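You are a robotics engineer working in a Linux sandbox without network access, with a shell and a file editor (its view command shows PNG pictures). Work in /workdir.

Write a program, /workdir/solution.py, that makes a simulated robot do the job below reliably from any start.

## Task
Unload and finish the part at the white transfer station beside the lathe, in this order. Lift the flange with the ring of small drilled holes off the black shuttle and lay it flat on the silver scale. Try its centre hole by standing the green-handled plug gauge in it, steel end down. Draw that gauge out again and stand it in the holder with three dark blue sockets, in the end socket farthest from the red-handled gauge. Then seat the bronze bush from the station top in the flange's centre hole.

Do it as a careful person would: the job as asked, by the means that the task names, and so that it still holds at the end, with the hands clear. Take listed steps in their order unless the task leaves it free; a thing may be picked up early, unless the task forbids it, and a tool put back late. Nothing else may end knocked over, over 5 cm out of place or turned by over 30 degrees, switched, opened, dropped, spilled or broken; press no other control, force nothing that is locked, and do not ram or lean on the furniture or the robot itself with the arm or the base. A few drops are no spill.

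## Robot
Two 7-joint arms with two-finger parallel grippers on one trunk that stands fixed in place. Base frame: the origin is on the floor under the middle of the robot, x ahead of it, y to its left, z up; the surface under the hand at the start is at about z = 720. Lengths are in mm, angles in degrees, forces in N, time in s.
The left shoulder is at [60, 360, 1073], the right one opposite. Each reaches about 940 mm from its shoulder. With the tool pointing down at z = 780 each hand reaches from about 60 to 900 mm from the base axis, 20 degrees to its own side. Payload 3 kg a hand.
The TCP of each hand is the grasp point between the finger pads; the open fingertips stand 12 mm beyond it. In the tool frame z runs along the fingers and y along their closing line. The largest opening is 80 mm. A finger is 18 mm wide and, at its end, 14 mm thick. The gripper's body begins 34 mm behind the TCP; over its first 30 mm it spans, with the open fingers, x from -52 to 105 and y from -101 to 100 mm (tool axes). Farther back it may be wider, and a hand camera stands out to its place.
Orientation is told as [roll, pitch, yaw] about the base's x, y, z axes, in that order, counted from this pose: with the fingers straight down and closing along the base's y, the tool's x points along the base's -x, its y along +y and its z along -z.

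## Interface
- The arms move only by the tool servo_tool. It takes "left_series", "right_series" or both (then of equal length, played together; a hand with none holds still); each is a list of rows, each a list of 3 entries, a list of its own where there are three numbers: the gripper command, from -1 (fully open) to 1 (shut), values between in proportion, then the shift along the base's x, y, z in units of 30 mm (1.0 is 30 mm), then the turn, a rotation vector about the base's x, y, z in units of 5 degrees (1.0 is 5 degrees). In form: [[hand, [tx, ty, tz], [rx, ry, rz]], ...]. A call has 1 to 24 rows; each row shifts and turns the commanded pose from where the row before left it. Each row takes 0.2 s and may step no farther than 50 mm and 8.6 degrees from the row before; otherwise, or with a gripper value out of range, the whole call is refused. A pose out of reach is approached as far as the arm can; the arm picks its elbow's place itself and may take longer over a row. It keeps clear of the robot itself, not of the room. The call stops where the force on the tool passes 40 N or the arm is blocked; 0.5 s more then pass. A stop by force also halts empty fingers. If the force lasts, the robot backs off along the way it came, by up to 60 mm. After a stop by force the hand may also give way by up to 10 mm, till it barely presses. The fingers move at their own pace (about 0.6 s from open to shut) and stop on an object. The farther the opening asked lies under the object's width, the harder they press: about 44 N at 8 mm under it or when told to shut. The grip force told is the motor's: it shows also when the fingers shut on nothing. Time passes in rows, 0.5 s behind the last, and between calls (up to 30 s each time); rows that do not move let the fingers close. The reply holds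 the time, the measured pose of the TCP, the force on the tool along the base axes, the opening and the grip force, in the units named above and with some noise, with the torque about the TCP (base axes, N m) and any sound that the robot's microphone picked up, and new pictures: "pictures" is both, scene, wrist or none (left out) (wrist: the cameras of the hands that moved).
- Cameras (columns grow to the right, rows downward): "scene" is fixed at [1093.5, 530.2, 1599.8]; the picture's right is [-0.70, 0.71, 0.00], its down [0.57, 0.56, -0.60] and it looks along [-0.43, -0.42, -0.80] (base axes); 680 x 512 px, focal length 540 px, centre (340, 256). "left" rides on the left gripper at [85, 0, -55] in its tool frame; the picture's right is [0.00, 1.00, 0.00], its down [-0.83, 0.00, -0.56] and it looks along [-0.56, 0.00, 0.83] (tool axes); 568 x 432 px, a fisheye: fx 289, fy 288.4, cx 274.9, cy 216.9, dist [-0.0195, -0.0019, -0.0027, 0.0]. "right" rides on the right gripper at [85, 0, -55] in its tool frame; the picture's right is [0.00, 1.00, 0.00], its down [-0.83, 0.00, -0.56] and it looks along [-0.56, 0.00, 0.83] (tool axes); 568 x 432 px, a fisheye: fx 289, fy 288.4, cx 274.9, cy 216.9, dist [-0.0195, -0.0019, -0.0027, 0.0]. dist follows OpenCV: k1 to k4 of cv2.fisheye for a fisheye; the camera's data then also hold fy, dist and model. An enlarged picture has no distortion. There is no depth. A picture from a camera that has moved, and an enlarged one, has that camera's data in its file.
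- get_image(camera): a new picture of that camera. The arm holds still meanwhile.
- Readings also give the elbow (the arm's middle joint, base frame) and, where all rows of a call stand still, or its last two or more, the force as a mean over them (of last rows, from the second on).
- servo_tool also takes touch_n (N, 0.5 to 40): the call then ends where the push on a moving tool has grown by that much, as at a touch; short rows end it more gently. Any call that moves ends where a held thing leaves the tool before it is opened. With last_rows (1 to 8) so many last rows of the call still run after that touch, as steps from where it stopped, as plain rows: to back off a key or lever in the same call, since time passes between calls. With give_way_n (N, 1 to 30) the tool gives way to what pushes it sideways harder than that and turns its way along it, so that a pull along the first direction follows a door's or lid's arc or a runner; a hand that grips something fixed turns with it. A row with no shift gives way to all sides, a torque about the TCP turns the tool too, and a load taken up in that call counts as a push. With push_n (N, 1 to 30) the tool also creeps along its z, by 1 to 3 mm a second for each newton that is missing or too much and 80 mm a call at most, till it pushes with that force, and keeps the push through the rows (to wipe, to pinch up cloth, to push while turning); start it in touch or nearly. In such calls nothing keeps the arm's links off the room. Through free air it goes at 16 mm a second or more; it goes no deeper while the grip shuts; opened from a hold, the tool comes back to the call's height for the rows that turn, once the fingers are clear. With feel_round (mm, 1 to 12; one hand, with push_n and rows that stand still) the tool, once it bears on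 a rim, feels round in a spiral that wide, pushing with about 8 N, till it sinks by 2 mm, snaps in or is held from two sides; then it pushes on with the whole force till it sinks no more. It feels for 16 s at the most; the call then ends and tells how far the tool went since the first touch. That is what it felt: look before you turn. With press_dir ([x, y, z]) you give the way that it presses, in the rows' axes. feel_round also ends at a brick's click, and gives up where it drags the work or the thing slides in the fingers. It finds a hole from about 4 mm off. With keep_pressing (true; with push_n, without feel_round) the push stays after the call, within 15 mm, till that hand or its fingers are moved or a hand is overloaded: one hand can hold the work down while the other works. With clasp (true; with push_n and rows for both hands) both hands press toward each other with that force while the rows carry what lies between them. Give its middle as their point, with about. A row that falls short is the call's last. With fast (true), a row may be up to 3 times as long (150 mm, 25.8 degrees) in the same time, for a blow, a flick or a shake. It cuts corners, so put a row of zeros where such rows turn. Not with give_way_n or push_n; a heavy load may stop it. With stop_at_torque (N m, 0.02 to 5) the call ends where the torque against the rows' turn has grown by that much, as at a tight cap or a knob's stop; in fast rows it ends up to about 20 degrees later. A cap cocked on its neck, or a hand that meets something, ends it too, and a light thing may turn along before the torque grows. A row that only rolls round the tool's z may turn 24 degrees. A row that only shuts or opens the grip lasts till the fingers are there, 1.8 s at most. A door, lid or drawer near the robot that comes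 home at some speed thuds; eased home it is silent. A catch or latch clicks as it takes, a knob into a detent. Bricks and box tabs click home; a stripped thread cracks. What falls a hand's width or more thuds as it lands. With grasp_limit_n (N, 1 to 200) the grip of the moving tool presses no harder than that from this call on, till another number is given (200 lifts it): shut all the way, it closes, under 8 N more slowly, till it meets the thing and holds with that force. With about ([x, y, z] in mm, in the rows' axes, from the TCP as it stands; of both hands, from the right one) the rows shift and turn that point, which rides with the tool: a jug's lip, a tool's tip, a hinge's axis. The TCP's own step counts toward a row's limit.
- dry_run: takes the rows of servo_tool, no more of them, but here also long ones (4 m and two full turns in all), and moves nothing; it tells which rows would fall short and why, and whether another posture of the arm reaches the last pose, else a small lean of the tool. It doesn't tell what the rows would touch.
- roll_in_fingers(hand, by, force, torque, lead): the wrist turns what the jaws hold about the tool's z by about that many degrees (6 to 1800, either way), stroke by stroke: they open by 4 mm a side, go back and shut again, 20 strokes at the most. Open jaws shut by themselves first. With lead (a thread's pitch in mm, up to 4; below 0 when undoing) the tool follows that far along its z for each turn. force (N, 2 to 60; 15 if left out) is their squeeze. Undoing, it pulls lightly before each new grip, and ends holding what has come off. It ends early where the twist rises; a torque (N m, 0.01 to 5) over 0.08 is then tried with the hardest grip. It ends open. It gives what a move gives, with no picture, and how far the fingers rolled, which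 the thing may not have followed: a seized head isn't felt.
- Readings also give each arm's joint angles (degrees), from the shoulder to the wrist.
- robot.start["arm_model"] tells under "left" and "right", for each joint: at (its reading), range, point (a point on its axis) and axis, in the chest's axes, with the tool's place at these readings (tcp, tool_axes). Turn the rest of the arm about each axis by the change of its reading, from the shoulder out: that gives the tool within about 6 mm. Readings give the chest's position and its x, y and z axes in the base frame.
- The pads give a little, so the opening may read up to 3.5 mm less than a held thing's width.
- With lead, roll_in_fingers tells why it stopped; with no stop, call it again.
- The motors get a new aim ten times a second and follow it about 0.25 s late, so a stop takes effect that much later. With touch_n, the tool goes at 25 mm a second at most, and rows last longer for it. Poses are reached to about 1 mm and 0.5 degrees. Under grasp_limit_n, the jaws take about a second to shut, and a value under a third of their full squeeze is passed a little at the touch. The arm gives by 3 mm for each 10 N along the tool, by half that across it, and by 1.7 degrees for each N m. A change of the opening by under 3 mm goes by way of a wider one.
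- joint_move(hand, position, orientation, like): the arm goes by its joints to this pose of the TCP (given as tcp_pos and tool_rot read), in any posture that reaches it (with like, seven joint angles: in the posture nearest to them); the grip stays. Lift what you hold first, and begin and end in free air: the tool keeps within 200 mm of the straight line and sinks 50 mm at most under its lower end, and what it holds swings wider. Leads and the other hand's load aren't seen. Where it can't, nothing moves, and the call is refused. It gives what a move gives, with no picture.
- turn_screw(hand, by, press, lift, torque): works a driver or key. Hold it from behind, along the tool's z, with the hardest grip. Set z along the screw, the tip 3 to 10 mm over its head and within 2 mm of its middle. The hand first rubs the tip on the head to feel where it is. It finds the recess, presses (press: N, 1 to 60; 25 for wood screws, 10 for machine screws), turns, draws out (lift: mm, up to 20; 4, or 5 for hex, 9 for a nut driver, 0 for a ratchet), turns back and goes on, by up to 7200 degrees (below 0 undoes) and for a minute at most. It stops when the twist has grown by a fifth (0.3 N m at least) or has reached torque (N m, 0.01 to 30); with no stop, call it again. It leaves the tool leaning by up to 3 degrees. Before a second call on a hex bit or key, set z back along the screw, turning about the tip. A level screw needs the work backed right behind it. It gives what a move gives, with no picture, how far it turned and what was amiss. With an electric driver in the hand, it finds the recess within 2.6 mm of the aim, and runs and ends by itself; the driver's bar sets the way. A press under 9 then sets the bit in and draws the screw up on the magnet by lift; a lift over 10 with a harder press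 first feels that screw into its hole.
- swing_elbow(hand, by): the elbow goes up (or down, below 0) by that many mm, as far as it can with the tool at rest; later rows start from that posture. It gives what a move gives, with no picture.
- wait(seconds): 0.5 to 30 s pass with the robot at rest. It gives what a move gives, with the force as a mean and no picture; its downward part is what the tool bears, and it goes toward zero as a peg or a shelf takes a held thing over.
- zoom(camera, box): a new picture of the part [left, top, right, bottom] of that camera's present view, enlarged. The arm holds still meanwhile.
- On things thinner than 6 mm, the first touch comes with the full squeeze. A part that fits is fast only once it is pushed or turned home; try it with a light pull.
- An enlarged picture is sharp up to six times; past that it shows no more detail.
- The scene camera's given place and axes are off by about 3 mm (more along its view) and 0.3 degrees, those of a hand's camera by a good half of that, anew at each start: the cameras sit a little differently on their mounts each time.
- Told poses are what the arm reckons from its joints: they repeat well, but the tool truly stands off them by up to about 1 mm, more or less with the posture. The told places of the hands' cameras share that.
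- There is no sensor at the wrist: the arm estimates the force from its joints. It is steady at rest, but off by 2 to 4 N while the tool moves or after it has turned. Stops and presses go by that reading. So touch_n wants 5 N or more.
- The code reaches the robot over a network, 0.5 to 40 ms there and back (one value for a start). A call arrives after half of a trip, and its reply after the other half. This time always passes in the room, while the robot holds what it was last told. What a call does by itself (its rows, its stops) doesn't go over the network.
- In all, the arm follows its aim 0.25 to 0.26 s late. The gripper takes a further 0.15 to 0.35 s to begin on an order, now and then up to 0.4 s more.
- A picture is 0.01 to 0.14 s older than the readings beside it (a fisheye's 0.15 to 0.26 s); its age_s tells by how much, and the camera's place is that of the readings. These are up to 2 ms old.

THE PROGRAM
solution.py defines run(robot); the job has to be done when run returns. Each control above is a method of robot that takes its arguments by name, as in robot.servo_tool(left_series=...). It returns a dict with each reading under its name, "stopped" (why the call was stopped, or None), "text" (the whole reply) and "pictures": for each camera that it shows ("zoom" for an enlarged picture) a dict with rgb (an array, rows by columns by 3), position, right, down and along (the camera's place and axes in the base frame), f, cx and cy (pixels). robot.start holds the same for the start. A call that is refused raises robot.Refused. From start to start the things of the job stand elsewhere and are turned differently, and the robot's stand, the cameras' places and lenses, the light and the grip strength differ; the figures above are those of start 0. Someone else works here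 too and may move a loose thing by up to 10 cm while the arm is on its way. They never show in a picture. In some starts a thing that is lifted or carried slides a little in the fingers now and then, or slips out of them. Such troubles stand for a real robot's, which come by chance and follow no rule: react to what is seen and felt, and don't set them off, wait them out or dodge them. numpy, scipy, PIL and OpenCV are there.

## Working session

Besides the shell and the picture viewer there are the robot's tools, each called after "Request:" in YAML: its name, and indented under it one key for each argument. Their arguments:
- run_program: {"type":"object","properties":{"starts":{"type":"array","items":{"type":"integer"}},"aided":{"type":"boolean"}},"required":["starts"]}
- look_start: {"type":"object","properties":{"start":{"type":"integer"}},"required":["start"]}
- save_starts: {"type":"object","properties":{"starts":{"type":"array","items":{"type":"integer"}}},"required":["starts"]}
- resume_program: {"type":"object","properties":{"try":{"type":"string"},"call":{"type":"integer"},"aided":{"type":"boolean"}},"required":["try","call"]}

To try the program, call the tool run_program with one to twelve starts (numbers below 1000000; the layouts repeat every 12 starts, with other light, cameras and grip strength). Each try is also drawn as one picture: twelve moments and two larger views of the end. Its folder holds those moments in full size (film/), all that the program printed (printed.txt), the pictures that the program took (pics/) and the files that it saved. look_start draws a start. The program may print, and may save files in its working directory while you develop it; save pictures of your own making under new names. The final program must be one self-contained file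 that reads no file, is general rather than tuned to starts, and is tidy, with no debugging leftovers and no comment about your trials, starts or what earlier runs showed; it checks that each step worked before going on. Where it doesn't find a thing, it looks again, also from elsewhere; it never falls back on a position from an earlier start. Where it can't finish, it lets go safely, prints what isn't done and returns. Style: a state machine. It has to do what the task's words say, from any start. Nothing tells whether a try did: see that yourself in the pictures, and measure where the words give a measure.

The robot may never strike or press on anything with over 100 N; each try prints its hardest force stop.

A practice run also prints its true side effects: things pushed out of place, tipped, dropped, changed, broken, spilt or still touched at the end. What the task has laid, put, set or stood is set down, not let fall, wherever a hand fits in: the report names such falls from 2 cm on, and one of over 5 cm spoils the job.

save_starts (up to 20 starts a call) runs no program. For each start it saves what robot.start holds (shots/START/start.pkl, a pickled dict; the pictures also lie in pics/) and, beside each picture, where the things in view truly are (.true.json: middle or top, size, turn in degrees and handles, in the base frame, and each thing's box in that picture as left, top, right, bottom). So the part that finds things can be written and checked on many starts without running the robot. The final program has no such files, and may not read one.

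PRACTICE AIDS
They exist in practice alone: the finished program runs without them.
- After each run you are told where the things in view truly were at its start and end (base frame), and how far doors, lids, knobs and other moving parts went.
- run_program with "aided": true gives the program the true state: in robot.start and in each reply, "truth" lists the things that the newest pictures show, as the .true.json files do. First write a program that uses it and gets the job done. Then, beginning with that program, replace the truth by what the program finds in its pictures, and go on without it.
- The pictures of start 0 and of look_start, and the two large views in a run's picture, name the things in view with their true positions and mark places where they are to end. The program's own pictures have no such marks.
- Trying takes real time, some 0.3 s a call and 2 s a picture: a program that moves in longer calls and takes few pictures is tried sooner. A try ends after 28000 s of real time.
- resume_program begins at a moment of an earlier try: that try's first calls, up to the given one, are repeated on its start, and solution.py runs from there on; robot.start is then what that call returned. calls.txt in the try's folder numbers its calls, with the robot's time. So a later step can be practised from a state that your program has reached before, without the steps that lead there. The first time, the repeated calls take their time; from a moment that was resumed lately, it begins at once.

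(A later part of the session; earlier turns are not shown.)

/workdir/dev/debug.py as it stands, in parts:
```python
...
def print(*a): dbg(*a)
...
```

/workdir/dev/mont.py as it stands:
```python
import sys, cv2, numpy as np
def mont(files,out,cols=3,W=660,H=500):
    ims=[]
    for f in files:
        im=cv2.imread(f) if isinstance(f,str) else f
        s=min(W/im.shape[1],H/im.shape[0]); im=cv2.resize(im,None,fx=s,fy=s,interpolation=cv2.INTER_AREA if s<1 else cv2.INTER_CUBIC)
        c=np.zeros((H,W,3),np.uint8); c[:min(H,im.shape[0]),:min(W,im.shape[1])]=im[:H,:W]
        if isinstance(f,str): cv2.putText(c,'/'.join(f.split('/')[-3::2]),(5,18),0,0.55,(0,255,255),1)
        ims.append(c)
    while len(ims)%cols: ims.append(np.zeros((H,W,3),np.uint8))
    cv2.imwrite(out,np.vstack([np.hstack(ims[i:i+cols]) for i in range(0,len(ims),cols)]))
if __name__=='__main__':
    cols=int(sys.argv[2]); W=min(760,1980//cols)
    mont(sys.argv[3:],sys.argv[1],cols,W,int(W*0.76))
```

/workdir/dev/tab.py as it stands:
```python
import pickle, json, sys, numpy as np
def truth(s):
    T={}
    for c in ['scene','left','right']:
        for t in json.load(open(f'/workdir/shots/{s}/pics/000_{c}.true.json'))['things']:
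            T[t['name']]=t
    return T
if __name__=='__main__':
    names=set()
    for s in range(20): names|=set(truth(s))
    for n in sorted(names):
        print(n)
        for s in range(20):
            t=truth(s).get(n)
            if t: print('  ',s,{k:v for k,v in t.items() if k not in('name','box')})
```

```bash
cd /workdir/dev && cat brief.sh show.sh build.sh; ls ../runs | tail -15; bash brief.sh 020_start55 | head -120
```

```text
#!/bin/bash
bash show.sh "$@" | grep -v "^ way\|^== .*\(approach\|release\|align\|lower\|recover\|carry\|enter\|verify\|check_scale\)" | sed 's/ \[[01]\.[0-9]*\(, [01]\.[0-9]*\)*, \([01]\.[0-9]*\)\]$/ \2/; s/ cpu=[0-9]*//; s/STOP the held thing left.*one/OUT/; s/touch_n=//' | cut -c1-${W:-140}
#!/bin/bash
# show.sh run from to
f=$(ls /workdir/runs/$1/dbg.txt /workdir/runs/$1/printed.txt 2>/dev/null | head -1)
sed -e 's/np.float64(\([0-9.]*\))/\1/g; s/stopped in row \([0-9]*\) ([a-z]* hand): /STOP /; s/the force on the tool changed by as much as was asked.*/touch/; s/; the commanded pos[e ]*//; s/Setback while going to [^:]*:/SETBACK/; s/  */ /g; s/green gauge/G/g; s/\[ /[/g; s/true tilt/tt/; s/the [a-z]* tool went since the first touch/went/' $f | grep -v "^ route" | awk -v a=${2:-0} -v b=${3:-9999} '{ if (match($0,/#[0-9]+/)) {n=substr($0,RSTART+1,RLENGTH-1)+0; if(n>0)c=n}; if (c>=a && c<=b) print }' | cut -c1-${W:-190}
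#!/bin/bash
# build.sh [final]
cd /workdir/dev
if [ "$1" = final ]; then cat src/*.py > ../solution.py; else cat src/*.py debug.py "$@" > ../solution.py; fi
python3 -m py_compile ../solution.py; d=hist/$(date +%d%H%M%S); mkdir -p $d; cp src/*.py debug.py $d; wc -l ../solution.py
019_start11
019_start30
019_start42
019_start44
020_start48
020_start49
020_start50
020_start51
020_start52
020_start53
020_start55
020_start57
020_start58
020_start59
021_start59
== #0 t=0 survey [flange -> scale] left at [489.9 363.3 1017.3 0. 0. 0.1] w 80.0
 review #6: scale [929.2 150.6 729. ] tilt 0.0 err [1.2 -0.4 0. ] tt 0 g1.5
 review #6: red gauge [553.1 -110.6 785.5] tilt 0.0 err [2.1 1.4 0.5] tt 0 g1.5
 review #6: holder [511.2 -70.1 736.5] tilt 0.0 err [2.2 -0.1 0.5] tt 0 g1.4
 review #6: bush [398.2 18. 734.7] tilt 0.0 err [3.2 -1. 0.7] tt 0 g1.4
 review #1: G [330.7 60.4 777.5] tilt 0.0 err [6.7 2.4 0.5] tt 0 g2.0
== #6 t=16 locate [flange -> scale] left at [687.7 122.2 975. 0. 0.3 -45.2] w 80.0
 review #8: flange [772.8 344.7 797. ] tilt 14.8 err [1.8 -1.3 -1. ] tt 15 g0.9
 inspect #10 flange [771.8 346.5 799. ] tilt 14.9 err [0.8 0.5 1. ] tt 15 0.78
== #10 t=27 grip [flange -> scale] left at [815.9 371.7 848.6 2.5 -14.5 -59.6] w 80.0
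 #13 left 10.0 [813.7 373.9 806.2 3.7 -14.3 -59.4] F [0. 0. 0.3] w 80.0 
== #14 t=35 lift [flange -> scale] left at [813.7 374.2 806.4 3.9 -14.3 -59.4] w 77.0
 hold #17 [-0.8 50.9 21. 0. 0. -0. ] flange [772.1 345.6 853.1] tilt 14.9 err [0.1 0.6 1.1] tt 15 0.76
 hold #21 [-0.2 50.8 21. -0. 0. -0. ] flange [801.1 267.6 840.3] tilt 10.5 err [0.1 0.6 0.3] tt 10 0.76
 hold #24 [-1. 50.2 22.4 -0.2 0.9 -0. ] flange [873.5 162.5 806.3] tilt 0.8 err [-1.5 1.5 -0.7] tt 0 0.8
 scale ok [0.59]
 #30 left 10 [825.1 168.8 759.3 -1. 0.5 79.1] F [0. -1.8 -4.5] w 76.8 STOP touch
 review #35: scale [928.4 151.4 729. ] tilt 0.0 err [0.4 0.4 0. ] tt 0 g1.3
 inspect #35 flange [877.1 159.7 754. ] tilt 0.0 err [0.1 -0.3 0. ] tt 0 0.79
Done: lay the flange on the scale.
== #35 t=68 locate [G -> flange] left at [804.9 155.7 974.8 -0.1 -0.3 4.2] w 80.0
 review #38: now missing {'G'}
 review #39: G [331.3 60.2 777.5] tilt 0.0 err [7.3 2.2 0.5] tt 0 g2.0
 review #41: now missing {'G'}
 inspect #42 G [324.8 58.3 777.5] tilt 0.0 err [0.8 0.3 0.5] tt 0 0.95
== #42 t=82 grip [G -> flange] left at [331.8 60.9 856.4 0.1 19.8 -9.1] w 44.0
 #45 left 10.0 [325.3 58.5 811.2 0.1 19.8 -9.1] F [0.4 -0.1 -0.4] w 44.0 
== #46 t=93 lift [G -> flange] left at [325.3 58.5 811.3 0.1 19.8 -9.1] w 15.5
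 hold #50 [1. 0.3 91.1 -0.1 20. -0. ] G [324.2 58.8 832. ] tilt 0.3 err [1.2 -0.2 -0. ] tt 0 0.94
 hold #56 [-0.3 -0.9 91.1 -0.1 20. -0. ] G [733.1 132.5 868.9] tilt 0.3 err [-0.9 -1.5 -0.1] tt 0 0.87
 hold #60 [0.1 -1.4 91.1 -0.1 20. -0. ] G [875.8 157.9 849.4] tilt 0.2 err [-2.2 -1.1 0.4] tt 0 0.89
 inspect #60 flange [874.4 158.3 754. ] tilt 0.0 err [-2.6 -1.7 0. ] tt 0 0.77
 hold #65 [0.6 -1.8 91.1 -0.1 20. -0. ] G [875.1 158.2 827.4] tilt 0.3 err [-1.9 -1.8 0.4] tt 0 0.86
 inspect #65 flange [874.2 158.5 754.8] tilt 4.1 err [-2.8 -1.5 0.8] tt 0 0.83
 #72 left 10 [873.3 163.1 829.3 0.1 20.1 170. ] F [0.4 -1.7 1.9] w 15.5 STOP touch
 inspect #78 G [874. 161. 796.3] tilt 0.0 err [-2. -1. 1.3] tt 0 [0.95]
 inspect #78 flange [873.8 161.4 754. ] tilt 0.0 err [-1.2 -0.6 0. ] tt 0 0.83
Done: stand the G in the flange's centre hole.
== #78 t=144 locate [G -> holder] left at [873.5 163. 875.6 0.1 20. -190. ] w 43.5
 inspect #81 G [874.2 160.7 796.3] tilt 0.0 err [-1.8 -1.3 1.3] tt 0 [0.97]
== #81 t=148 grip [G -> holder] left at [874.1 161.3 875.7 0.1 19.9 -176.8] w 43.5
 #84 left 10.0 [874.1 160.2 830.3 0.1 19.9 -176.8] F [0. -0.4 0. ] w 43.5 
== #85 t=155 lift [G -> holder] left at [874.1 161.2 830.3 -0.2 19.8 -176.9] w 17.0
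 hold #89 [0.2 -1.3 92.4 -0.3 20.5 -0.1] G [873.7 159.1 849.9] tilt 0.8 err [-2.3 -0.9 -0.1] tt 1 0.87
 hold #95 [-0.2 -0.5 92.4 -0.3 20.5 -0.1] G [604. 33.5 856.5] tilt 0.3 err [-1. -2.5 0.5] tt 0 0.87
 hold #99 [0.6 -0. 92.4 -0.3 20.5 -0.1] G [469.7 -28.6 839.8] tilt 0.2 err [-0.3 -1.6 0.8] tt 0 0.91
 inspect #100 holder [508.8 -71.6 736.5] tilt 0.0 err [-0.2 -1.6 0.5] tt 0 [0.92]
 hold #105 [0.4 -0.3 92.4 -0.3 20.5 -0.1] G [468.4 -31.1 816. ] tilt 0.2 err [0.4 -2.1 -0. ] tt 0 0.89
 inspect #106 holder [508.7 -71.8 736.5] tilt 0.0 err [-0.3 -1.8 0.5] tt 0 [0.9]
 #110 left 10 [467.4 -31.1 820.8 -0.5 20.6 -95.2] F [-0.2 -0.4 -0.8] w 15.5 STOP touch
 inspect #116 G [467. -29.9 785.5] tilt 0.0 err [-0. -1.9 0.5] tt 0 [0.97]
 inspect #117 holder [508.7 -71.4 736.5] tilt 0.0 err [-0.3 -1.4 0.5] tt 0 [0.91]
Done: stand the G in the holder.
== #117 t=195 locate [bush -> flange] left at [467.1 -30.8 867.7 -0.5 20.6 -95.2] w 44.5
 review #119: red gauge [549.9 -114.7 785.5] tilt 0.0 err [-1.1 -2.7 0.5] tt 0 g1.2
 inspect #123 bush [394.5 17.5 734.7] tilt 0.0 err [-0.5 -1.5 0.7] tt 0 [0.99]
== #123 t=207 grip [bush -> flange] left at [395.7 17.3 782.5 0.2 20. -149.7] w 52.5
 #126 left 10.0 [394. 17.7 737.2 0.2 20. -149.7] F [0.2 -0.8 1.1] w 52.5 
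== #127 t=214 lift [bush -> flange] left at [393.9 17.7 737.1 0.3 20. -149.7] w 29.8
 hold #131 [-0.5 -1. 17.4 0.2 18.7 0.1] bush [394.7 16.5 788. ] tilt 1.3 err [-1.3 -1.5 -1. ] tt 1 0.98
 hold #138 [0. -1.2 17.4 0.2 18.7 0.1] bush [738.7 120.3 946.5] tilt 0.4 err [-1.3 -0.7 -0.5] tt 0 0.99
== #139 t=239 shift_grip [bush -> flange] left at [872.8 162.6 810.3 0.1 19. -189.8] w 29.8
 hold #142 [-0.1 -1.4 17.4 0.2 18.7 0.1] bush [872.4 161.2 806.9] tilt 0.3 err [-2.6 -0.8 -1.1] tt 0 0.94
 inspect #142 flange [873.7 159.3 754. ] tilt 0.0 err [-1.3 -1.7 0. ] tt 0 0.79
 #146 left 10.0 [848.3 165.2 780.9 0.2 19.2 169.7] F [-0.4 1.4 2.2] w 29.8 
 hold #154 [-0. -1.4 28. 0.2 19.1 -0.3] bush [847.2 163.9 784.1] tilt 0.0 err [-1.8 -1.1 0.1] tt 0 0.97
 inspect #154 flange [873.6 159.5 754. ] tilt 0.0 err [-1.4 -1.5 0. ] tt 0 0.75
 hold #158 [0.1 -1.5 28. 0.2 19.1 -0.3] bush [873.3 160.1 783.9] tilt 0.3 err [-1.7 -0.9 -0.1] tt 0 0.95
 inspect #158 flange [873.8 159.8 754. ] tilt 0.0 err [-1.2 -1.2 0. ] tt 0 0.72
 TRUTH moved drilled flange [875.0, 161.0, 754.0] -> [876.0, 164.0, 754.0] tilt 0
 #163 left 10 [875.3 165.4 787. -0.1 19.4 169.8] F [2. 0.8 0.4] w 35.0 STOP touch
 #164 left 14 [874.6 164.5 787. 0.2 19.5 169.9] F [0.7 1.1 1.4] w 35.0 STOP touch
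 #165 left 19 [875.3 163.1 783.2 0.4 19. 169.6] F [0.3 0.1 0.5] w 34.7 STOP touch
SETBACK the bush does not go down.
 hold #173 [0.1 -1.5 28. 0.2 19.1 -0.3] bush [873.7 162.3 804.6] tilt 0.4 err [-0.3 1.3 -8.4] tt 8 0.35
 hold #179 [0.1 -1.5 28. 0.2 19.1 -0.3] bush [872.5 160.1 807.5] tilt 0.1 err [-0.5 0.1 -7.5] tt 8 0.33
 inspect #179 flange [873.4 160.4 754. ] tilt 0.0 err [-0.6 -1.6 0. ] tt 0 0.73
 hold #186 [0.1 -1.5 28. 0.2 19.1 -0.3] bush [873.5 160.9 783.8] tilt 0.1 err [-0.5 0.9 -8.2] tt 8 0.44
 inspect #186 flange [873.2 160.3 754. ] tilt 0.0 err [-0.8 -1.7 0. ] tt 0 0.75
 #190 left 10 [873.3 164.3 783.5 0. 19.3 -170.2] F [0.3 2.1 0.4] w 34.7 STOP touch
 #191 left 14 [873.4 164.7 782.5 0.2 18.9 -170.1] F [1. -0.2 0.5] w 34.7 STOP touch
== #193 t=314 press_home [bush -> flange] left at [872.8 164.5 784.2 0.2 18.9 -170.1] w 51.8
 #197 left 14 [871.2 160.9 797.6 0.4 19.3 -170.5] F [0.2 -2.2 5.3] w 10.6 STOP touch
 #198 left 20 [870.5 161.7 794.5 0.6 19. -170. ] F [0.7 -0.9 2.9] w 15.0 STOP touch
 review #202: bush [869.4 165. 772.8] tilt 32.1 err [-1.6 -2. -1.2] tt 31 g0.5
 inspect #203 bush [869.4 165. 773.2] tilt 32.2 err [-1.6 -2. -0.8] tt 31 [0.97]
 inspect #203 flange [870.8 161.7 754. ] tilt 0.0 err [-1.2 -1.3 0. ] tt 0 0.7
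SETBACK the bush does not rest where it should.
== #204 t=332 locate [bush -> flange] left at [869.7 162.5 828.5 -0. 18.5 -170.2] w 79.7
 inspect #211 bush [869. 167. 773.] tilt 32.1 err [-2. -0. -1.] tt 31 [0.96]
== #211 t=353 grip [bush -> flange] left at [867.5 172.6 827.1 -0.2 29.7 112.9] w 51.7
 #216 left 10.0 [868.6 173.7 783.3 -0.1 30.1 112.9] F [0.8 1.7 1.1] w 51.7 
== #217 t=363 lift [bush -> flange] left at [868.2 174. 783.5 0. 30.2 113. ] w 34.9
 hold #221 [0.2 -1.7 26.7 -7. 0.8 0. ] bush [867.4 167.1 826.7] tilt 30.0 err [-2.6 0.1 -0.3] tt 29 0.9
 hold #226 [0.5 -1.8 26.7 -7. 0.8 0. ] bush [824.2 137.1 866.1] tilt 21.9 err [-1.8 0.1 -0.9] tt 21 0.86
 hold #230 [1.2 -1.3 26.7 -7. 0.8 0. ] bush [710.4 57.2 788.8] tilt 0.1 err [-1.6 1.2 -0.2] tt 1 0.92
 #232 left 10 [713.3 57.7 746.5 -7.1 0.9 70. ] F [0.1 -1.6 -0.9] w 34.9 STOP touch
== #235 t=395 locate [bush -> flange] left at [711.8 58.4 791.5 -7.1 0.9 70. ] w 51.8
 inspect #242 bush [710.2 58.3 734. ] tilt 0.0 err [-0.8 1.3 0. ] tt 0 [0.98]
== #242 t=409 grip [bush -> flange] left at [708.8 59.1 782.2 -0.1 19.9 60.3] w 51.8
 #247 left 10.0 [710.6 57.6 736.2 0.3 20.2 59.9] F [-0.1 -0.1 -0.4] w 51.8 
== #248 t=418 lift [bush -> flange] left at [710.5 57.6 736.3 0.3 20.2 59.9] w 29.8
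 hold #252 [-1.2 -1. 17. 0. 20. 0. ] bush [710.3 59.1 787.5] tilt 0.3 err [-0.7 1.1 -1.5] tt 0 1.0
 hold #258 [-2.3 0.1 17. 0. 20. 0. ] bush [727.9 160.9 854.1] tilt 6.3 err [0.9 -1.1 -0.9] tt 6 0.98
== #259 t=438 shift_grip [bush -> flange] left at [873.9 162.3 809.8 0.1 20.2 -170.1] w 29.8
 hold #262 [-2.8 -1.3 17. 0. 20. 0. ] bush [871.3 160.3 806.8] tilt 0.3 err [-1.7 -1.7 -1.2] tt 0 0.96
 inspect #262 flange [868.2 162.6 754. ] tilt 0.0 err [-1.8 -0.4 0. ] tt 0 0.81
 #266 left 10.0 [844.6 159.5 780.3 0.1 20.2 -170.1] F [0.3 -0.6 3.9] w 29.8 
 hold #274 [-2.5 -1.8 28.7 0.1 19.7 -0.1] bush [841.7 158.1 783. ] tilt 0.0 err [-1.3 -1.9 0. ] tt 0 0.95
 inspect #274 flange [868.8 161.8 754. ] tilt 0.0 err [-1.2 -1.2 0. ] tt 0 0.77
 hold #280 [-2.9 -0.8 28.7 0.1 19.7 -0.1] bush [867.8 162.3 784. ] tilt 0.0 err [-2.2 -0.7 -1. ] tt 0 0.93
 inspect #280 flange [869. 162.4 754. ] tilt 0.0 err [-1. -0.6 0. ] tt 0 0.75
 TRUTH moved drilled flange [870.0, 163.0, 754.0] -> [871.0, 167.0, 754.0] tilt 0
 TRUTH moved drilled flange [871.0, 167.0, 754.0] -> [872.0, 164.0, 754.0] tilt 0
 #285 left 10 [873.6 168.8 786.9 0.6 20. -169.8] F [-1.1 -0.8 1.9] w 35.2 STOP touch
 #286 left 14 [873.7 168.9 786.7 0.8 20.2 -169.7] F [0.6 1.7 -0.1] w 35.2 STOP touch
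 #287 left 19 [874.2 168.5 781.7 0.5 19.7 -169.8] F [0.3 -0.2 -3.5] w 34.7 STOP touch
== #289 t=478 press_home [bush -> flange] left at [873.7 168.5 782.1 -0.1 19.8 -170. ] w 51.8
 TRUTH moved drilled flange [871.0, 165.0, 754.0] -> [869.0, 176.0, 754.0] tilt 0
 TRUTH moved bronze bush [872.0, 166.0, 777.0] -> [869.0, 179.0, 774.0] tilt 20
```

```bash
cd /workdir/dev && bash brief.sh 020_start55 289 | cut -c1-125| head -50; echo ======; bash brief.sh 020_start53 | grep -n "does not go" ; bash brief.sh 020_start53 130 | cut -c1-125 | head -40
```

```text
== #289 t=478 press_home [bush -> flange] left at [873.7 168.5 782.1 -0.1 19.8 -170. ] w 51.8
 TRUTH moved drilled flange [871.0, 165.0, 754.0] -> [869.0, 176.0, 754.0] tilt 0
 TRUTH moved bronze bush [872.0, 166.0, 777.0] -> [869.0, 179.0, 774.0] tilt 20
 TRUTH moved bronze bush [869.0, 179.0, 774.0] -> [869.0, 177.0, 777.0] tilt 9
 #293 left 14 [868.2 166.5 800.3 -0.2 20. -170.1] F [0.7 0.3 2.8] w 12.2 STOP touch
 TRUTH moved drilled flange [869.0, 176.0, 754.0] -> [870.0, 172.0, 754.0] tilt 0
 #294 left 20 [869.6 167.8 798. 0.1 20.1 -169.7] F [-1.2 1.7 3.2] w 12.2 STOP touch
 review #298: bush [868.1 173.1 773.2] tilt 22.0 err [-1.9 -1.9 -0.8] tt 22 g0.6
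 inspect #299 bush [868. 173. 773.2] tilt 22.4 err [-2. -2. -0.8] tt 22 [0.98]
 inspect #299 flange [868.9 170.4 754. ] tilt 0.0 err [-1.1 -1.6 0. ] tt 0 0.67
SETBACK the bush does not rest where it should.
== #300 t=496 locate [bush -> flange] left at [870.2 167.3 831.8 0.2 20. -169.7] w 80.0
 inspect #307 bush [868.1 175. 772.6] tilt 23.0 err [-1.9 -0. -1.4] tt 22 [0.97]
== #307 t=516 grip [bush -> flange] left at [868.6 177.3 834.2 0.2 41.6 107.5] w 52.0
 #311 left 10.0 [867.9 179.7 790.3 0.3 42.1 108. ] F [0.8 0.1 0.2] w 52.0 
== #312 t=524 lift [bush -> flange] left at [867.5 180. 790.4 -0.2 42.2 107.7] w 35.0
 hold #316 [-2.6 -1.5 31.9 -4.9 19.5 -1.7] bush [866.4 174.8 826.9] tilt 23.0 err [-1.6 0.8 -1.1] tt 22 0.92
 hold #321 [-2.4 -1.1 31.9 -4.9 19.5 -1.7] bush [860.1 176.5 830.8] tilt 20.8 err [-1.9 0.5 -1.2] tt 20 0.94
 hold #327 [-3.2 -1.4 31.9 -4.9 19.5 -1.7] bush [868. 170.9 806.5] tilt 0.4 err [-2. -1.1 -1.5] tt 1 0.95
 inspect #327 flange [867.5 170.5 754. ] tilt 0.0 err [-1.5 -1.5 0. ] tt 0 0.77
 hold #333 [-3.2 -1.6 31.9 -4.9 19.5 -1.7] bush [867.2 170.6 783.9] tilt 0.3 err [-1.8 -1.4 -1.1] tt 1 0.98
 inspect #333 flange [867.2 170.5 754. ] tilt 0.0 err [-1.8 -1.5 0. ] tt 0 0.75
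 TRUTH moved drilled flange [869.0, 172.0, 754.0] -> [868.0, 168.0, 754.0] tilt 0
 #337 left 10 [869.8 167.6 781. -5. 19.6 158.1] F [1.2 -0.1 0.9] w 35.0 STOP touch
== #339 t=576 press_home [bush -> flange] left at [870.1 167.7 782. -5.1 19.6 -202. ] w 52.2
 #343 left 14 [862.6 167.9 782.2 -5.1 19.6 158.1] F [-1.9 0.5 1.1] w 12.2 STOP touch
 #344 left 20 [862.6 167.7 781.7 -5. 20. 158. ] F [-2.4 1.5 13.9] w 11.7 
 inspect #350 bush [867. 167. 753.] tilt 0.0 err [-2. -1. 0.] tt 0 [0.87]
 inspect #350 flange [867.5 166.9 754. ] tilt 0.0 err [-1.5 -1.1 0. ] tt 0 0.71
Done: seat the bush in the flange.
== #350 t=592 finish [bush -> flange] left at [862.6 168.1 816.3 -5. 19.7 -202. ] w 80.0
The job is done.
======
69:SETBACK the bush does not go down.
 hold #134 [-0.5 -0.4 16.3 0.8 27.3 0.4] bush [649.9 -575.2 947.1] tilt 0.3 err [-0.1 -1.2 -0.9] tt 0 0.98
== #135 t=229 shift_grip [bush -> flange] right at [785.8 -544.2 809.4 0.6 27.3 -119.7] w 29.4
 hold #138 [-0.7 -0.5 16.3 0.8 27.3 0.4] bush [785.9 -545. 807.2] tilt 0.2 err [-0.1 -1. -0.8] tt 0 0.98
 inspect #138 flange [787.1 -544.4 754. ] tilt 0.0 err [0.1 -0.4 0. ] tt 0 0.77
 #140 right 10.0 [774. -567.8 779.8 0.7 27.5 -119.6] F [-0.1 0.5 4.6] w 29.4 
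 hold #148 [-0.4 -0.5 27.5 0.6 27.3 0.3] bush [773.3 -567.9 783.7] tilt 0.0 err [-0.7 -0.9 -0.3] tt 0 0.93
 inspect #148 flange [787.2 -544.6 754. ] tilt 0.0 err [0.2 -0.6 0. ] tt 0 0.78
 hold #152 [-0.4 -0.3 27.5 0.6 27.3 0.3] bush [787. -544.7 783.5] tilt 0.0 err [0. -0.7 -0.5] tt 0 0.93
 inspect #152 flange [787. -544.2 754. ] tilt 0.0 err [-0. -0.2 0. ] tt 0 0.69
 #157 right 10 [785.1 -543. 791.4 0.8 27.3 -119.6] F [-0.5 0.9 1.9] w 35.0 STOP touch
 #158 right 14 [785.2 -543.1 791.4 0.9 27.5 -119.5] F [-0.3 0.9 2.4] w 35.0 STOP touch
 #159 right 19 [785.3 -543.1 791.1 1.2 27.5 -119.3] F [-0.5 -0.1 2.7] w 35.0 STOP touch
SETBACK the bush does not go down.
 hold #165 [-0.7 -1. 27.5 0.6 27.3 0.3] bush [784.4 -544.1 807.3] tilt 0.2 err [-0.6 -1.1 -0.7] tt 0 0.96
 hold #169 [-0.5 -0.9 27.5 0.6 27.3 0.3] bush [785.8 -543.8 807.5] tilt 0.5 err [-1.2 -0.8 -0.5] tt 0 0.96
 inspect #169 flange [783.3 -544.7 754. ] tilt 0.0 err [-1.7 -2.7 0. ] tt 0 0.83
 hold #175 [0. -0.9 27.5 0.6 27.3 0.3] bush [783.7 -544.5 784.2] tilt 0.2 err [-0.3 -0.5 0.2] tt 1 0.95
 inspect #175 flange [784.6 -542.2 754. ] tilt 0.0 err [-0.4 -0.2 0. ] tt 0 0.68
 hold #179 [-0.3 -0.9 27.5 0.6 27.3 0.3] bush [784.3 -542.3 784. ] tilt 0.2 err [-0.7 -0.3 -1. ] tt 1 0.94
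 inspect #179 flange [784.3 -544.4 754. ] tilt 0.0 err [-0.7 -2.4 0. ] tt 0 0.79
 TRUTH moved drilled flange [785.0, -542.0, 754.0] -> [787.0, -547.0, 754.0] tilt 0
 #184 right 10 [785.3 -545.3 778.7 0.1 26.9 -139.8] F [-0.8 0.5 0.2] w 35.0 STOP touch
== #186 t=294 press_home [bush -> flange] right at [785.5 -545.1 779.6 0.1 27.4 -139.8] w 52.1
 #190 right 14 [781.4 -550. 781.7 0.1 27.4 -139.8] F [-1.5 -1.1 1.8] w 12.2 STOP touch
 #191 right 20 [781.4 -549.8 781.5 0.6 27.1 -139.6] F [-2.1 0.9 16.9] w 11.9 
 inspect #197 bush [786. -546.2 753. ] tilt 0.0 err [-1. -0.2 0. ] tt 0 [1.0]
 inspect #197 flange [786.5 -546. 754. ] tilt 0.0 err [-0.5 -0. 0. ] tt 0 0.74
Done: seat the bush in the flange.
== #197 t=310 finish [bush -> flange] right at [780.6 -548.2 815.9 0.2 26.9 -139.9] w 79.9
The job is done.
```

```bash
cd /workdir/dev && cat debug.py | head -150; cat off.py; cat mkres.py; cat x4.py
```

```text
# ================= development wrapper
import pickle, time, functools, traceback, builtins, base64, zlib, re
np.set_printoptions(precision=1,suppress=True,linewidth=200,legacy='1.25')
NAMES={FLANGE:'drilled flange',SCALE:'parts scale',HOLDER:'gauge holder',RED_GAUGE:'red plug gauge',GAUGE:'green plug gauge',BUSH:'bronze bush'}
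HALF={FLANGE:16,SCALE:9,HOLDER:16.5,RED_GAUGE:57.5,GAUGE:57.5,BUSH:14}
DBG=[]; RESUME=None; EXPERIMENT=None
def dbg(*a): DBG.append(' '.join(str(x) for x in a))
def print(*a): dbg(*a)
def say(*a): dbg(*a); builtins.print(*a)
class Spy:
    def __init__(s,r,start=None):
        s.r=r; s.start=start or r.start; s.Refused=r.Refused; s.T={}; s.n=0; s.clock=0; s.fresh=set(); s.eat(r.start)
    def eat(s,rep):
        if rep.get('truth'): s.fresh=set()
        for t in rep.get('truth') or []:
            o=s.T.get(t['name']); s.fresh.add(t['name']); t['held']=t['name']==NAMES.get(JOB and JOB.held)
            if o and 'centre' in t and np.abs(np.subtract(t['centre'],o['centre'])).max()>2.5 and not t['held'] and 'tare' not in t['name']:
                dbg('      TRUTH','put' if o.get('held') else 'moved',t['name'],o['centre'],'->',t['centre'],'tilt',t.get('tilt'))
            s.T[t['name']]=t
    def __getattr__(s,k):
        f=getattr(s.r,k)
        def g(**kw):
            rep=f(**kw); s.n+=1; s.eat(rep); s.clock=rep.get('clock',s.clock); s.last=rep
            LOG.append(('call',s.n,k,kw,{a:b for a,b in rep.items() if a not in('pictures','truth')}))
            for p in (rep.get('pictures') or {}).values(): p['call']=s.n
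            if k=='servo_tool':
                h='left' if 'left_series' in kw else 'right'; o=' '.join('%s=%s'%(a,b) for a,b in kw.items() if 'series' not in a and a!='press_dir' and b!=200)
                snd=[l for l in rep['text'].split('\n') if 'sound' in l or 'heard' in l or 'first touch' in l or 'leant' in l]
                if rep['stopped'] or o or snd: dbg('      #%d'%s.n,h,o,np.array(rep[h+'_tcp_pos']+rep[h+'_tool_rot']),'F',np.array(rep[h+'_contact_force']),'w',rep[h+'_width'],(rep['stopped'] or '')[:130],snd or '')
            return rep
        return g
JOB=None; LOG=[]
def versus(name,place):
    t=JOB.robot.T.get(NAMES[name]); c=carry_points(place,UP[None]*HALF[name])[0]
    return '%s %s tilt %.1f'%(name,c,slant(axis_of(place)))+(' err %s true tilt %s%s'%(c-t['centre'],t['tilt'],'' if NAMES[name] in JOB.robot.fresh else ' (old)') if t else '')
def wrapm(cls,name,after=None,before=None):
    f=getattr(cls,name,None)
    if not f: return
    @functools.wraps(f)
    def g(self,*a,**k):
        b=before(self,*a,**k) if before else None
        t=time.process_time(); r=f(self,*a,**k)
        if after: after(self,r,b,time.process_time()-t,*a,**k)
        return r
    setattr(cls,name,g)
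def freeze(x,j):
    if isinstance(x,Arm): return ('@arm',j.arms.index(x))
    if isinstance(x,tuple) and hasattr(x,'_fields'): return ('@nt',type(x).__name__,{k:freeze(v,j) for k,v in x._asdict().items()})
    if isinstance(x,Counter): return ('@counter',[(freeze(k,j),v) for k,v in x.items()])
    if isinstance(x,list): return [freeze(v,j) for v in x]
    if isinstance(x,dict): return {k:freeze(v,j) for k,v in x.items()}
    return None if isinstance(x,View) or callable(x) else copy.deepcopy(x)
def thaw(x,j):
    if isinstance(x,tuple) and x and isinstance(x[0],str):
        if x[0]=='@arm': return j.arms[x[1]]
        if x[0]=='@nt':
            if x[1]=='Step': return next(s for s in STEPS if (s.thing,s.support)==(x[2]['thing'],x[2]['support']))
            c=globals()[x[1]]; return c(*[thaw(x[2].get(k),j) for k in c._fields])
        if x[0]=='@counter': return Counter({thaw(k,j):v for k,v in x[1]})
    if isinstance(x,list): return [thaw(v,j) for v in x]
    if isinstance(x,dict): return {k:thaw(v,j) for k,v in x.items()}
    return x
def parts(j): return [j,j.bench,*j.arms,j.scene,*j.eyes.values()]
def snapshot(j):
    return [{k:freeze(v,j) for k,v in o.__dict__.items() if k not in('robot','arms','eyes','scene','bench','first','balls','column')} for o in parts(j)]
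def restore(robot,snap):
    c=Camera.__init__
    def init(s,robot,name,arm=None): s.robot=robot
    Camera.__init__=init; j=Job(robot); Camera.__init__=c
    for o,d in zip(parts(j),snap): o.__dict__.update({k:thaw(v,j) for k,v in d.items()})
    return j
def state_hook(nm):
    def b(self):
        dbg('== #%d t=%.0f cpu=%.0f %s [%s -> %s] %s at %s'%(self.robot.n,self.robot.clock,time.process_time(),nm,self.step.thing,self.step.support,self.arm.name,self.arm.pose),'w',self.arm.width)
        LOG.append(('state',self.robot.n,nm,snapshot(self),dict(self.robot.T)))
    return b
for nm in 'survey locate approach grip lift carry align lower enter swing_up check_scale release press_home verify recover finish give_up shift_grip'.split(): wrapm(Job,nm,before=state_hook(nm))
def _rev(self,r,b,t,view,names):
    ch=[n for n in self.places if n not in b[0] or self.places[n] is not b[0][n]]
    for n in ch:
        t_=JOB.robot.T.get(NAMES[n]); e=np.linalg.norm(carry_points(self.places[n],UP[None]*HALF[n])[0]-t_['centre']) if t_ else 0
        if n not in b[0] or n in b[1] or np.linalg.norm(origin_of(self.places[n])-origin_of(b[0][n]))>5 or e>5: dbg('    review #%s: %s g%.1f'%(view.call,versus(n,self.places[n]),self.grains[n]))
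    if self.missing-b[1]: dbg('    review #%s: now missing'%view.call,self.missing-b[1])
    if t>6: dbg('    review took %.1f'%t)
wrapm(Bench,'review',_rev,lambda self,*a:(dict(self.places),set(self.missing)))
TR=[]
wrapm(Bench,'track',lambda self,r,b,t,*a,**k:TR.append(round(float(r.score),2)))
wrapm(Job,'check_scale',lambda *a:dbg('    scale ok',TR),lambda *a:TR.clear())
wrapm(Cell,'inspect',lambda self,r,b,t,n,*a:dbg('    inspect #%d'%self.robot.n,versus(n,r),TR[:6]),lambda *a:TR.clear())
wrapm(Cell,'measure_hold',lambda self,r,b,t,*a:dbg('    hold #%d'%self.robot.n,pose_of(self.hold),versus(self.held,self.held_place()),TR[:6]),lambda *a:TR.clear())
wrapm(Options,'best_way',lambda self,r,b,t,p:dbg('    way',*((r.arm.name,'hold',pose_of(r.hold)[[1,2,4]],'pick',np.rint(r.pick).astype(int).tolist(),'put',np.rint(r.put).astype(int).tolist(),r.support,r.side) if r.cost<1e9 else ()),'cost %.0f of %d (%.1fs)'%(r.cost,len(p),t)))
wrapm(Planner,'route',lambda self,r,b,t,*a:dbg('    route',self.build.name,r and ' '.join(str(np.rint(c).astype(int).tolist()) for c in r[1:]),'room %.0f'%min(self.room(self.line(a,b)).min() for a,b in zip(r,r[1:])) if r else '','(%.1fs)'%t))
def _view(self,r,b,t,picture,blockers=()):
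    r.call=picture.get('call',0)
    if JOB: LOG.append(('view',r.call,self.name,{**{k:v for k,v in picture.items() if k!='rgb'},'png':cv2.imencode('.png',picture['rgb'])[1]},snapshot(JOB),{k:JOB.robot.T[k] for k in JOB.robot.fresh}))
wrapm(Camera,'view',_view)
def run(robot):
    global JOB
    try:
        if RESUME:
            st,n,nm,snap,T=pickle.loads(zlib.decompress(base64.b64decode(RESUME)))
            spy=Spy(robot,st); spy.n=n; spy.T=T; JOB=restore(spy,snap); JOB.survey=getattr(JOB,nm)
        else: JOB=Job(Spy(robot))
        if EXPERIMENT: EXPERIMENT(JOB)
        else: JOB.run()
    except Exception: say(traceback.format_exc())
    finally:
        pickle.dump(({k:v for k,v in JOB.robot.start.items() if k!='pictures'},LOG),open('log.pkl','wb'))
        open('dbg.txt','w').write('\n'.join(DBG)+'\n')
        builtins.print('cpu %.0f'%time.process_time(),dict(Counter(re.sub('^[^:]*: ','',l)[:60] for l in DBG if l.startswith('Setback'))),[l[:40] for l in DBG if l.startswith(('Not done','The '))],'LEANT'*any('leant' in l for l in DBG))
"""offline access to logs: job(run,call) rebuilds the Job at a state; view(run,call)"""
from lib import *
import lib, builtins
exec(open('/workdir/dev/debug.py').read().split('def state_hook')[0].replace('def print(*a): dbg(*a)',''),lib.__dict__)
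from lib import *
_c={}
def log(run):
    if run not in _c: _c.clear(); _c[run]=pickle.load(open(f'/workdir/runs/{run}/log.pkl','rb'))
    return _c[run]
class R:
    Refused=KeyError
    def __init__(s,st): s.start=st
def job(run,call):
    st,L=log(run); e=[e for e in L if e[0]=='state' and e[1]>=call][0]
    j=restore(R(st),e[3]); j.T=e[4]; return j
def getview(run,call):
    st,L=log(run); e=[e for e in L if e[0]=='view' and e[1]>=call][0]
    j=restore(R(st),e[4]); j.T=e[5]; p=dict(e[3]); p['rgb']=cv2.imdecode(p['png'],1)
    cam=j.scene if e[2]=='scene' else j.eyes[j.arms[e[2]=='right']]
    cam.take=lambda b:cam.view(p,b); v=j.take(cam); v.cam=e[2]; v.call=e[1]
    return j,v
def views(run): return [(e[1],e[2][0]+('z' if 'zoom' in [c[2] for c in log(run)[1] if c[0]=='call' and c[1]==e[1]] else '')) for e in log(run)[1] if e[0]=='view']
def sheet(ims,cols,out='/workdir/dev/a.png',w=520):
    h=int(w*0.76); S=np.zeros((h*((len(ims)+cols-1)//cols),w*cols,3),np.uint8)
    for k,(t,im) in enumerate(ims):
        s=min(w/im.shape[1],h/im.shape[0]); im=cv2.resize(im,(int(im.shape[1]*s),int(im.shape[0]*s)),interpolation=cv2.INTER_AREA); cv2.putText(im,str(t),(4,14),0,0.5,(0,255,255),1)
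        S[k//cols*h:,k%cols*w:][:im.shape[0],:im.shape[1]]=im
    cv2.imwrite(out,S)
if __name__=='__main__':
    ims=[]
    for a in sys.argv[1:]:
        if '_' in a: run=a; continue
        j,v=getview(run,int(a)); ims.append((f'{run} {v.call}',draw(v,[],1,False)))
    if ims: sheet(ims,min(3,len(ims)) if len(ims)!=4 else 2)
    else: print(' '.join('%d%s'%x for x in views(run)))
"""mkres.py run call [state] -> resume.py"""
import pickle,sys,zlib,base64
st,L=pickle.load(open(f'/workdir/runs/{sys.argv[1]}/log.pkl','rb'))
e=[e for e in L if e[0]=='state' and e[1]==int(sys.argv[2])][0]
open('/workdir/dev/resume.py','w').write('RESUME=%r\n'%base64.b64encode(zlib.compress(pickle.dumps((st,e[1],(sys.argv[3:] or [e[2]])[0],e[3],e[4])))))
print(e[1:3])
def EXPERIMENT(j):
    spy=j.robot; arm=j.arms[1]; j.arm=arm
    def T(tag):
        spy.get_image(camera='right'); t=spy.T['bronze bush']; builtins.print(tag,t['centre'],t['tilt'],'z',arm.pose[2],'w',arm.width); return t
    for k in range(7):
        c=spy.T['bronze bush']['centre']
        g=np.array([c[0],c[1],737,0,0,20.])
        assert j.planner(arm).room(raised(g,45)[None])[0]>3
        arm.settle(raised(g,45)); arm.feel(g,4); arm.set_fingers(0.0); tr=[]
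        for z in [14,28,42,55]+[55]*6:
            s=arm.slide(raised(g,z),pace=5); tr.append((arm.width,spy.last['right_gripper_force']))
            if s: break
        builtins.print(tr); t=T('up')
        if arm.width<20:
            if t['tilt']>5: break
            arm.set_fingers(52); continue
        arm.slide(raised(g,8)); arm.feel(raised(g,-2),4); arm.set_fingers(52); arm.slide(raised(g,45)); spy.get_image(camera='right')
```

```bash
cd /workdir/runs && for d in *; do f=$d/dbg.txt; [ -f $f ] || f=$d/printed.txt; eg=$(grep -c "enter \[green" $f); eb=$(grep -c "enter \[bush" $f); fr=$(grep -c "feel_round" $f); a=$(grep -c "gauge does not go down" $f); b=$(grep -c "bush does not go down" $f); c=$(grep -c "does not rest" $f); [ $((eg+eb+fr)) -gt 0 ] && echo -n "$d g$eg b$eb fr$fr | $a $b $c;  "; done; echo; grep -h "feel_round" */dbg.txt */printed.txt | sed 's/  */ /g' | cut -c1-330 | head -14
```

```text
008_start9 g0 b0 fr1 | 0 0 0;  009_start0 g0 b0 fr2 | 1 0 0;  009_start1 g0 b0 fr1 | 0 0 0;  009_start10 g0 b0 fr2 | 0 1 1;  009_start11 g0 b0 fr1 | 0 0 0;  009_start2 g0 b0 fr6 | 0 11 0;  009_start21 g0 b0 fr2 | 0 0 0;  009_start3 g0 b0 fr1 | 0 0 0;  009_start4 g0 b0 fr3 | 0 1 0;  009_start6 g0 b0 fr3 | 0 2 0;  009_start7 g0 b0 fr3 | 1 2 0;  015_start11 g1 b1 fr0 | 0 0 0;  015_start2 g1 b1 fr0 | 0 0 0;  016_start24 g1 b3 fr0 | 0 2 0;  016_start25 g1 b1 fr0 | 0 0 0;  016_start27 g1 b1 fr0 | 0 0 0;  016_start28 g1 b1 fr0 | 0 0 0;  016_start30 g1 b0 fr0 | 0 0 0;  016_start31 g1 b2 fr0 | 0 1 0;  016_start32 g1 b1 fr0 | 0 0 0;  016_start33 g2 b1 fr0 | 1 0 0;  016_start34 g1 b1 fr0 | 0 0 0;  017_start37 g2 b0 fr0 | 1 0 0;  017_start38 g1 b1 fr0 | 0 0 1;  017_start40 g1 b1 fr0 | 0 0 0;  017_start42 g1 b0 fr0 | 0 0 0;  017_start44 g1 b0 fr0 | 0 0 0;  019_start11 g1 b1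 fr0 | 0 0 0;  019_start30 g1 b1 fr0 | 0 0 0;  019_start42 g1 b1 fr0 | 0 0 0;  019_start44 g1 b1 fr0 | 0 0 0;  020_start48 g1 b1 fr0 | 0 0 0;  020_start49 g1 b1 fr0 | 0 0 0;  020_start50 g1 b1 fr0 | 0 0 0;  020_start52 g1 b1 fr0 | 0 0 0;  020_start53 g1 b2 fr0 | 0 1 0;  020_start55 g1 b4 fr0 | 0 1 2;  020_start57 g1 b1 fr0 | 0 0 0;  020_start58 g1 b1 fr0 | 0 0 0;  020_start59 g1 b0 fr0 | 0 0 0;  
 #153 left {'push_n': 10, 'press_dir': [0, 0, -1], 'feel_round': 5} [810.5, 96.5, 778.0] [0.0, -11.8, -61.0] F [1.1, -1.1, -1.9] w 35.2 stopped in row 6 (left hand): it sank and bears again, or is held from two sides; the commanded pose ['the left tool went since the first touch: [-3.0, -0.6, -17.4]']
 #77 left {'push_n': 10, 'press_dir': [0, 0, -1], 'feel_round': 5} [884.6, 149.5, 847.1] [1.2, 19.9, 165.8] F [0.5, 1.0, 0.7] w 15.6 stopped in row 6 (left hand): it sank and bears again, or is held from two sides; the commanded pose ['the left tool went since the first touch: [4.7, -0.4, -9.3]']
 #226 left {'push_n': 10, 'press_dir': [0, 0, -1], 'feel_round': 5} [878.8, 144.9, 778.8] [0.0, 21.0, 162.7] F [-2.4, -1.0, 0.4] w 35.0 stopped in row 6 (left hand): the force on the tool passed its limit at 40 N (the readings are from ['the left tool went since the first touch: [-2.4, -3.1, -16.4]']
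 #204 right {'push_n': 10, 'press_dir': [0, 0, -1], 'feel_round': 5} [782.0, -124.1, 778.4] [0.1, 19.7, 113.8] F [-1.3, 1.7, 2.4] w 35.1 stopped in row 6 (right hand): it sank and bears again, or is held from two sides; the commanded pos ['the right tool went since the first touch: [-2.4, 4.6, -16.5]']
 #184 right {'push_n': 10, 'press_dir': [0, 0, -1], 'feel_round': 5} [718.7, -29.3, 789.4] [-0.6, 9.0, -22.3] F [-0.2, -0.6, 0.6] w 35.0 stopped in row 6 (right hand): it sank and bears again, or is held from two sides; the commanded pos ['the right tool went since the first touch: [-1.9, 3.6, -5.7]']
 #205 right {'push_n': 10, 'press_dir': [0, 0, -1], 'feel_round': 5} [719.8, -35.8, 781.6] [3.1, 27.9, -39.1] F [0.9, 1.2, 6.5] w 35.3 ['the right tool went since the first touch: [-5.9, -2.1, -11.6]']
 #112 right {'push_n': 10, 'press_dir': [0, 0, -1], 'feel_round': 5} [799.5, -116.1, 829.7] [-0.3, 19.7, -76.6] F [1.3, 0.8, 1.5] w 15.4 stopped in row 6 (right hand): it sank and bears again, or is held from two sides; the commanded pos ['the right tool went since the first touch: [-1.0, -0.4, -26.0]']
 #136 right {'push_n': 10, 'press_dir': [0, 0, -1], 'feel_round': 5} [794.5, -194.2, 829.1] [0.1, 20.5, 75.6] F [1.2, 1.2, 1.8] w 17.3 stopped in row 6 (right hand): it sank and bears again, or is held from two sides; the commanded pos ['the right tool went since the first touch: [-3.9, -1.4, -26.1]']
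 #214 right {'push_n': 10, 'press_dir': [0, 0, -1], 'feel_round': 5} [800.1, -197.7, 789.6] [-0.3, 34.2, 96.2] F [3.8, 6.2, 7.6] w 35.3 ['the right tool went since the first touch: [4.7, -4.6, -5.1]']
 #239 right {'push_n': 10, 'press_dir': [0, 0, -1], 'feel_round': 5} [797.0, -187.3, 789.3] [-4.9, 38.6, 103.0] F [-6.9, -4.1, 7.5] w 35.3 ['the right tool went since the first touch: [-1.3, 1.5, -3.8]']
 #265 right {'push_n': 10, 'press_dir': [0, 0, -1], 'feel_round': 5} [798.8, -179.6, 783.7] [-11.8, 39.4, 98.9] F [-3.7, 0.7, 7.8] w 35.3 ['the right tool went since the first touch: [1.1, 0.2, -8.1]']
 #290 right {'push_n': 10, 'press_dir': [0, 0, -1], 'feel_round': 5} [801.4, -171.4, 784.4] [-12.6, 38.0, 102.1] F [0.7, 0.4, 2.0] w 35.3 stopped in row 6 (right hand): it sank and bears again, or is held from two sides; the commanded pos ['the right tool went since the first touch: [4.1, -4.4, -7.2]']
 #312 right {'push_n': 10, 'press_dir': [0, 0, -1], 'feel_round': 5} [793.1, -167.5, 783.8] [-12.1, 40.0, 101.9] F [5.9, 1.8, 6.6] w 35.3 ['the right tool went since the first touch: [-3.4, -4.8, 0.1]']
 #80 left {'push_n': 10, 'press_dir': [0, 0, -1], 'feel_round': 5} [809.5, 99.3, 830.1] [0.3, 20.5, -131.8] F [-1.1, 1.8, 2.1] w 17.7 stopped in row 6 (left hand): it sank and bears again, or is held from two sides; the commanded pose ['the left tool went since the first touch: [0.3, -0.2, -24.5]']
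```

```bash
cd /workdir/dev && grep -h "enter \[bush\|way.*flange -\?1 " ../runs/020_start55/dbg.txt ../runs/020_start53/dbg.txt | sed 's/  */ /g' | grep -B1 "enter" | cut -c1-170; cat lib.py | head -60; python3 - <<'E'
import pickle
for r in ('020_start55','020_start53','020_start48','020_start49','020_start50','020_start52','020_start57','020_start58','020_start59','020_start51'):
    st,L=pickle.load(open(f'/workdir/runs/{r}/log.pkl','rb'))
    print(r,max(max(e[4].get('left_gripper_force',0),e[4].get('right_gripper_force',0)) for e in L if e[0]=='call'))
E
```

```text
 way left hold [-1.2 17.4 18.7] pick [739, 122, 951, 0, 19, -179] put [874, 163, 756, 0, 19, -190] flange -1 cost 8 of 1 (0.0s)
== #159 t=260 cpu=54 enter [bush -> flange] left at [ 873.4 161.5 797.9 0. 19.3 -190.4] w 35.4
--
 way left hold [-1.5 28. 19.1] pick [875, 163, 819, 0, 19, -186] put [873, 161, 767, 0, 19, -170] flange -1 cost 13 of 1 (0.0s)
== #187 t=300 cpu=69 enter [bush -> flange] left at [ 873.1 162.3 797.9 0.1 19. -170.1] w 34.7
--
 way left hold [ 0.1 17. 20. ] pick [726, 164, 858, 2, 14, -61] put [873, 162, 756, 0, 20, -170] flange -1 cost 12 of 1 (0.0s)
== #281 t=461 cpu=98 enter [bush -> flange] left at [ 871.4 164. 798.7 0.1 19.7 -170.1] w 35.5
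--
 way left hold [-1.1 31.9 19.5] pick [862, 180, 849, 0, 40, 104] put [871, 171, 771, -5, 20, -202] flange 1 cost 11 of 1 (0.0s)
== #334 t=564 cpu=116 enter [bush -> flange] left at [ 870.8 170.9 801.8 -5.1 19.3 -201.8] w 35.0
--
 way right hold [-0.4 16.3 27.3] pick [650, -574, 950, 1, 27, -103] put [787, -544, 755, 1, 27, -120] flange -1 cost 4 of 1 (0.1s)
== #153 t=248 cpu=49 enter [bush -> flange] right at [ 786.9 -544.2 797. 0.6 27.3 -119.7] w 35.0
--
 way right hold [-1. 27.5 27.3] pick [786, -543, 821, 1, 27, -125] put [787, -543, 766, 1, 27, -140] flange 1 cost 3 of 1 (0.0s)
== #180 t=282 cpu=56 enter [bush -> flange] right at [ 784.3 -543.3 797.3 0.6 27.1 -139.9] w 35.0
import glob, pickle, json, sys, time
sys.path.insert(0,'/workdir/dev')
exec(compile(''.join(open(f).read() for f in sorted(glob.glob('/workdir/dev/src/*.py'))),'/workdir/dev/all.py','exec'))
open('/workdir/dev/all.py','w').write(''.join(open(f).read() for f in sorted(glob.glob('/workdir/dev/src/*.py'))))
from tab import truth
from mont import mont
from geo import loadpic
np.set_printoptions(precision=2,suppress=True,linewidth=200)
def start(s): return pickle.load(open(f'/workdir/shots/{s}/start.pkl','rb'))
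def draw(view,items,s=2,crop=True,g=0.7):
    im=cv2.resize(view.rgb[:,:,::-1].clip(0,255).astype(np.uint8),None,fx=s,fy=s,interpolation=cv2.INTER_CUBIC); im=(255*(im/255.)**g).astype(np.uint8); allp=[]
    for shape,place in items:
        m=match_edges(view,shape,place,0.8)
        if m is None: continue
        px=view.pixels(carry_points(place,m.points)); allp.append(px)
        for p,mi,w in zip(px,m.misses,m.weights):
            cv2.circle(im,tuple(int(x) for x in ((p+0.5)*s-0.5)*8),8,(0,255,0) if abs(mi)<max(1.1,shape.slack/view.grain(origin_of(place))) and w>0.3 else (0,0,255),-1,cv2.LINE_AA,3)
    if crop and allp:
        a=np.vstack(allp); lo=np.maximum(a.min(0)-15,0)*s; hi=(a.max(0)+15)*s; im=im[int(lo[1]):int(hi[1]),int(lo[0]):int(hi[0])]
    return np.ascontiguousarray(im)

def calib(c,T):
    v=View(c,c['position'])
    f=max((fit_shape([v],OPEN_FINGERS,T@frame([k*0.83,y,-k*0.56]),[3,3,3,0,0,0],4) for k in(-3,0,3) for y in(-1.5,1.5)),key=lambda f:f.score)
    return (origin_of(T)-origin_of(f.frame))@T[:3,:3],f
def tool(rd,h): return frame_of(list(rd[h+'_tcp_pos'])+list(rd[h+'_tool_rot']))
def tframe(t):
    R=turn(UP*t['yaw'])
    if t['tilt']>10 and 'flange' in t['name']: R=R@turn([0,-15.2,0])
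    return frame(t['centre'],R)@frame([0,0,-t['size'][2]/2])
def runviews(run,s):
    d=start(s); off={h:calib(d['pictures'][h],tool(d,h))[0] for h in('left','right')}
    out=[]
    for _,cam,c,rd,tr in pickle.load(open(f'/workdir/runs/{run}/log.pkl','rb')):
        h=[h for h in off if np.linalg.norm(c['position']-np.array(rd[h+'_tcp_pos']))<130]
        T=tool(rd,h[0]) if h else None
        v=View(c,c['position']+(T[:3,:3]@off[h[0]] if h else 0),colour_cast(d['pictures'][h[0] if h else 'scene']))
        if h:
            w=rd[h[0]+'_width']/2
            v.blockers=placed([box((-32,32),(-110,110),(-100,-34))]+[b for s_ in(-1,1) for b in (box((-10,10),sorted((s_*(w+0.5),s_*(w+16))),(-8,12)),box((-11,11),sorted((s_*(w+7),s_*(w+30))),(-35,-6)))],T)
        v.T=T; v.cam=cam; v.truth={t['name']:t for t in tr or []}
        out.append(v)
    return out
def sframe(s):
    f=truth(s)['drilled flange']; R=turn(UP*(f['yaw']+90)); o=np.array(f['centre'])+R@[0,0.7,0]; o[2]=720
    return frame(o,R)
def startviews(s,cams=('scene','left','right')):
    d=start(s); out=[]
    for h in cams:
        c=d['pictures'][h]
        if h=='scene': v=View(c,c['position'],colour_cast(c))
        else:
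            T=tool(d,h); w=40
            v=View(c,c['position']+T[:3,:3]@calib(c,T)[0],colour_cast(c),placed([box((-32,32),(-110,110),(-100,-34))]+[b for s_ in(-1,1) for b in (box((-10,10),sorted((s_*(w+0.5),s_*(w+16))),(-8,12)),box((-11,11),sorted((s_*(w+7),s_*(w+30))),(-35,-6)))],T))
        v.cam=h; out.append(v)
    return out
NAMES={FLANGE:'drilled flange',SCALE:'parts scale',HOLDER:'gauge holder',RED_GAUGE:'red plug gauge',GAUGE:'green plug gauge',BUSH:'bronze bush'}
def truth2(s):
    T={}
    for k in (s%12,s%12+12):
020_start55 21.7
020_start53 39.5
020_start48 40.6
020_start49 34.6
020_start50 21.6
020_start52 24.8
020_start57 21.6
020_start58 40.8
020_start59 31.9
020_start51 42.5
```

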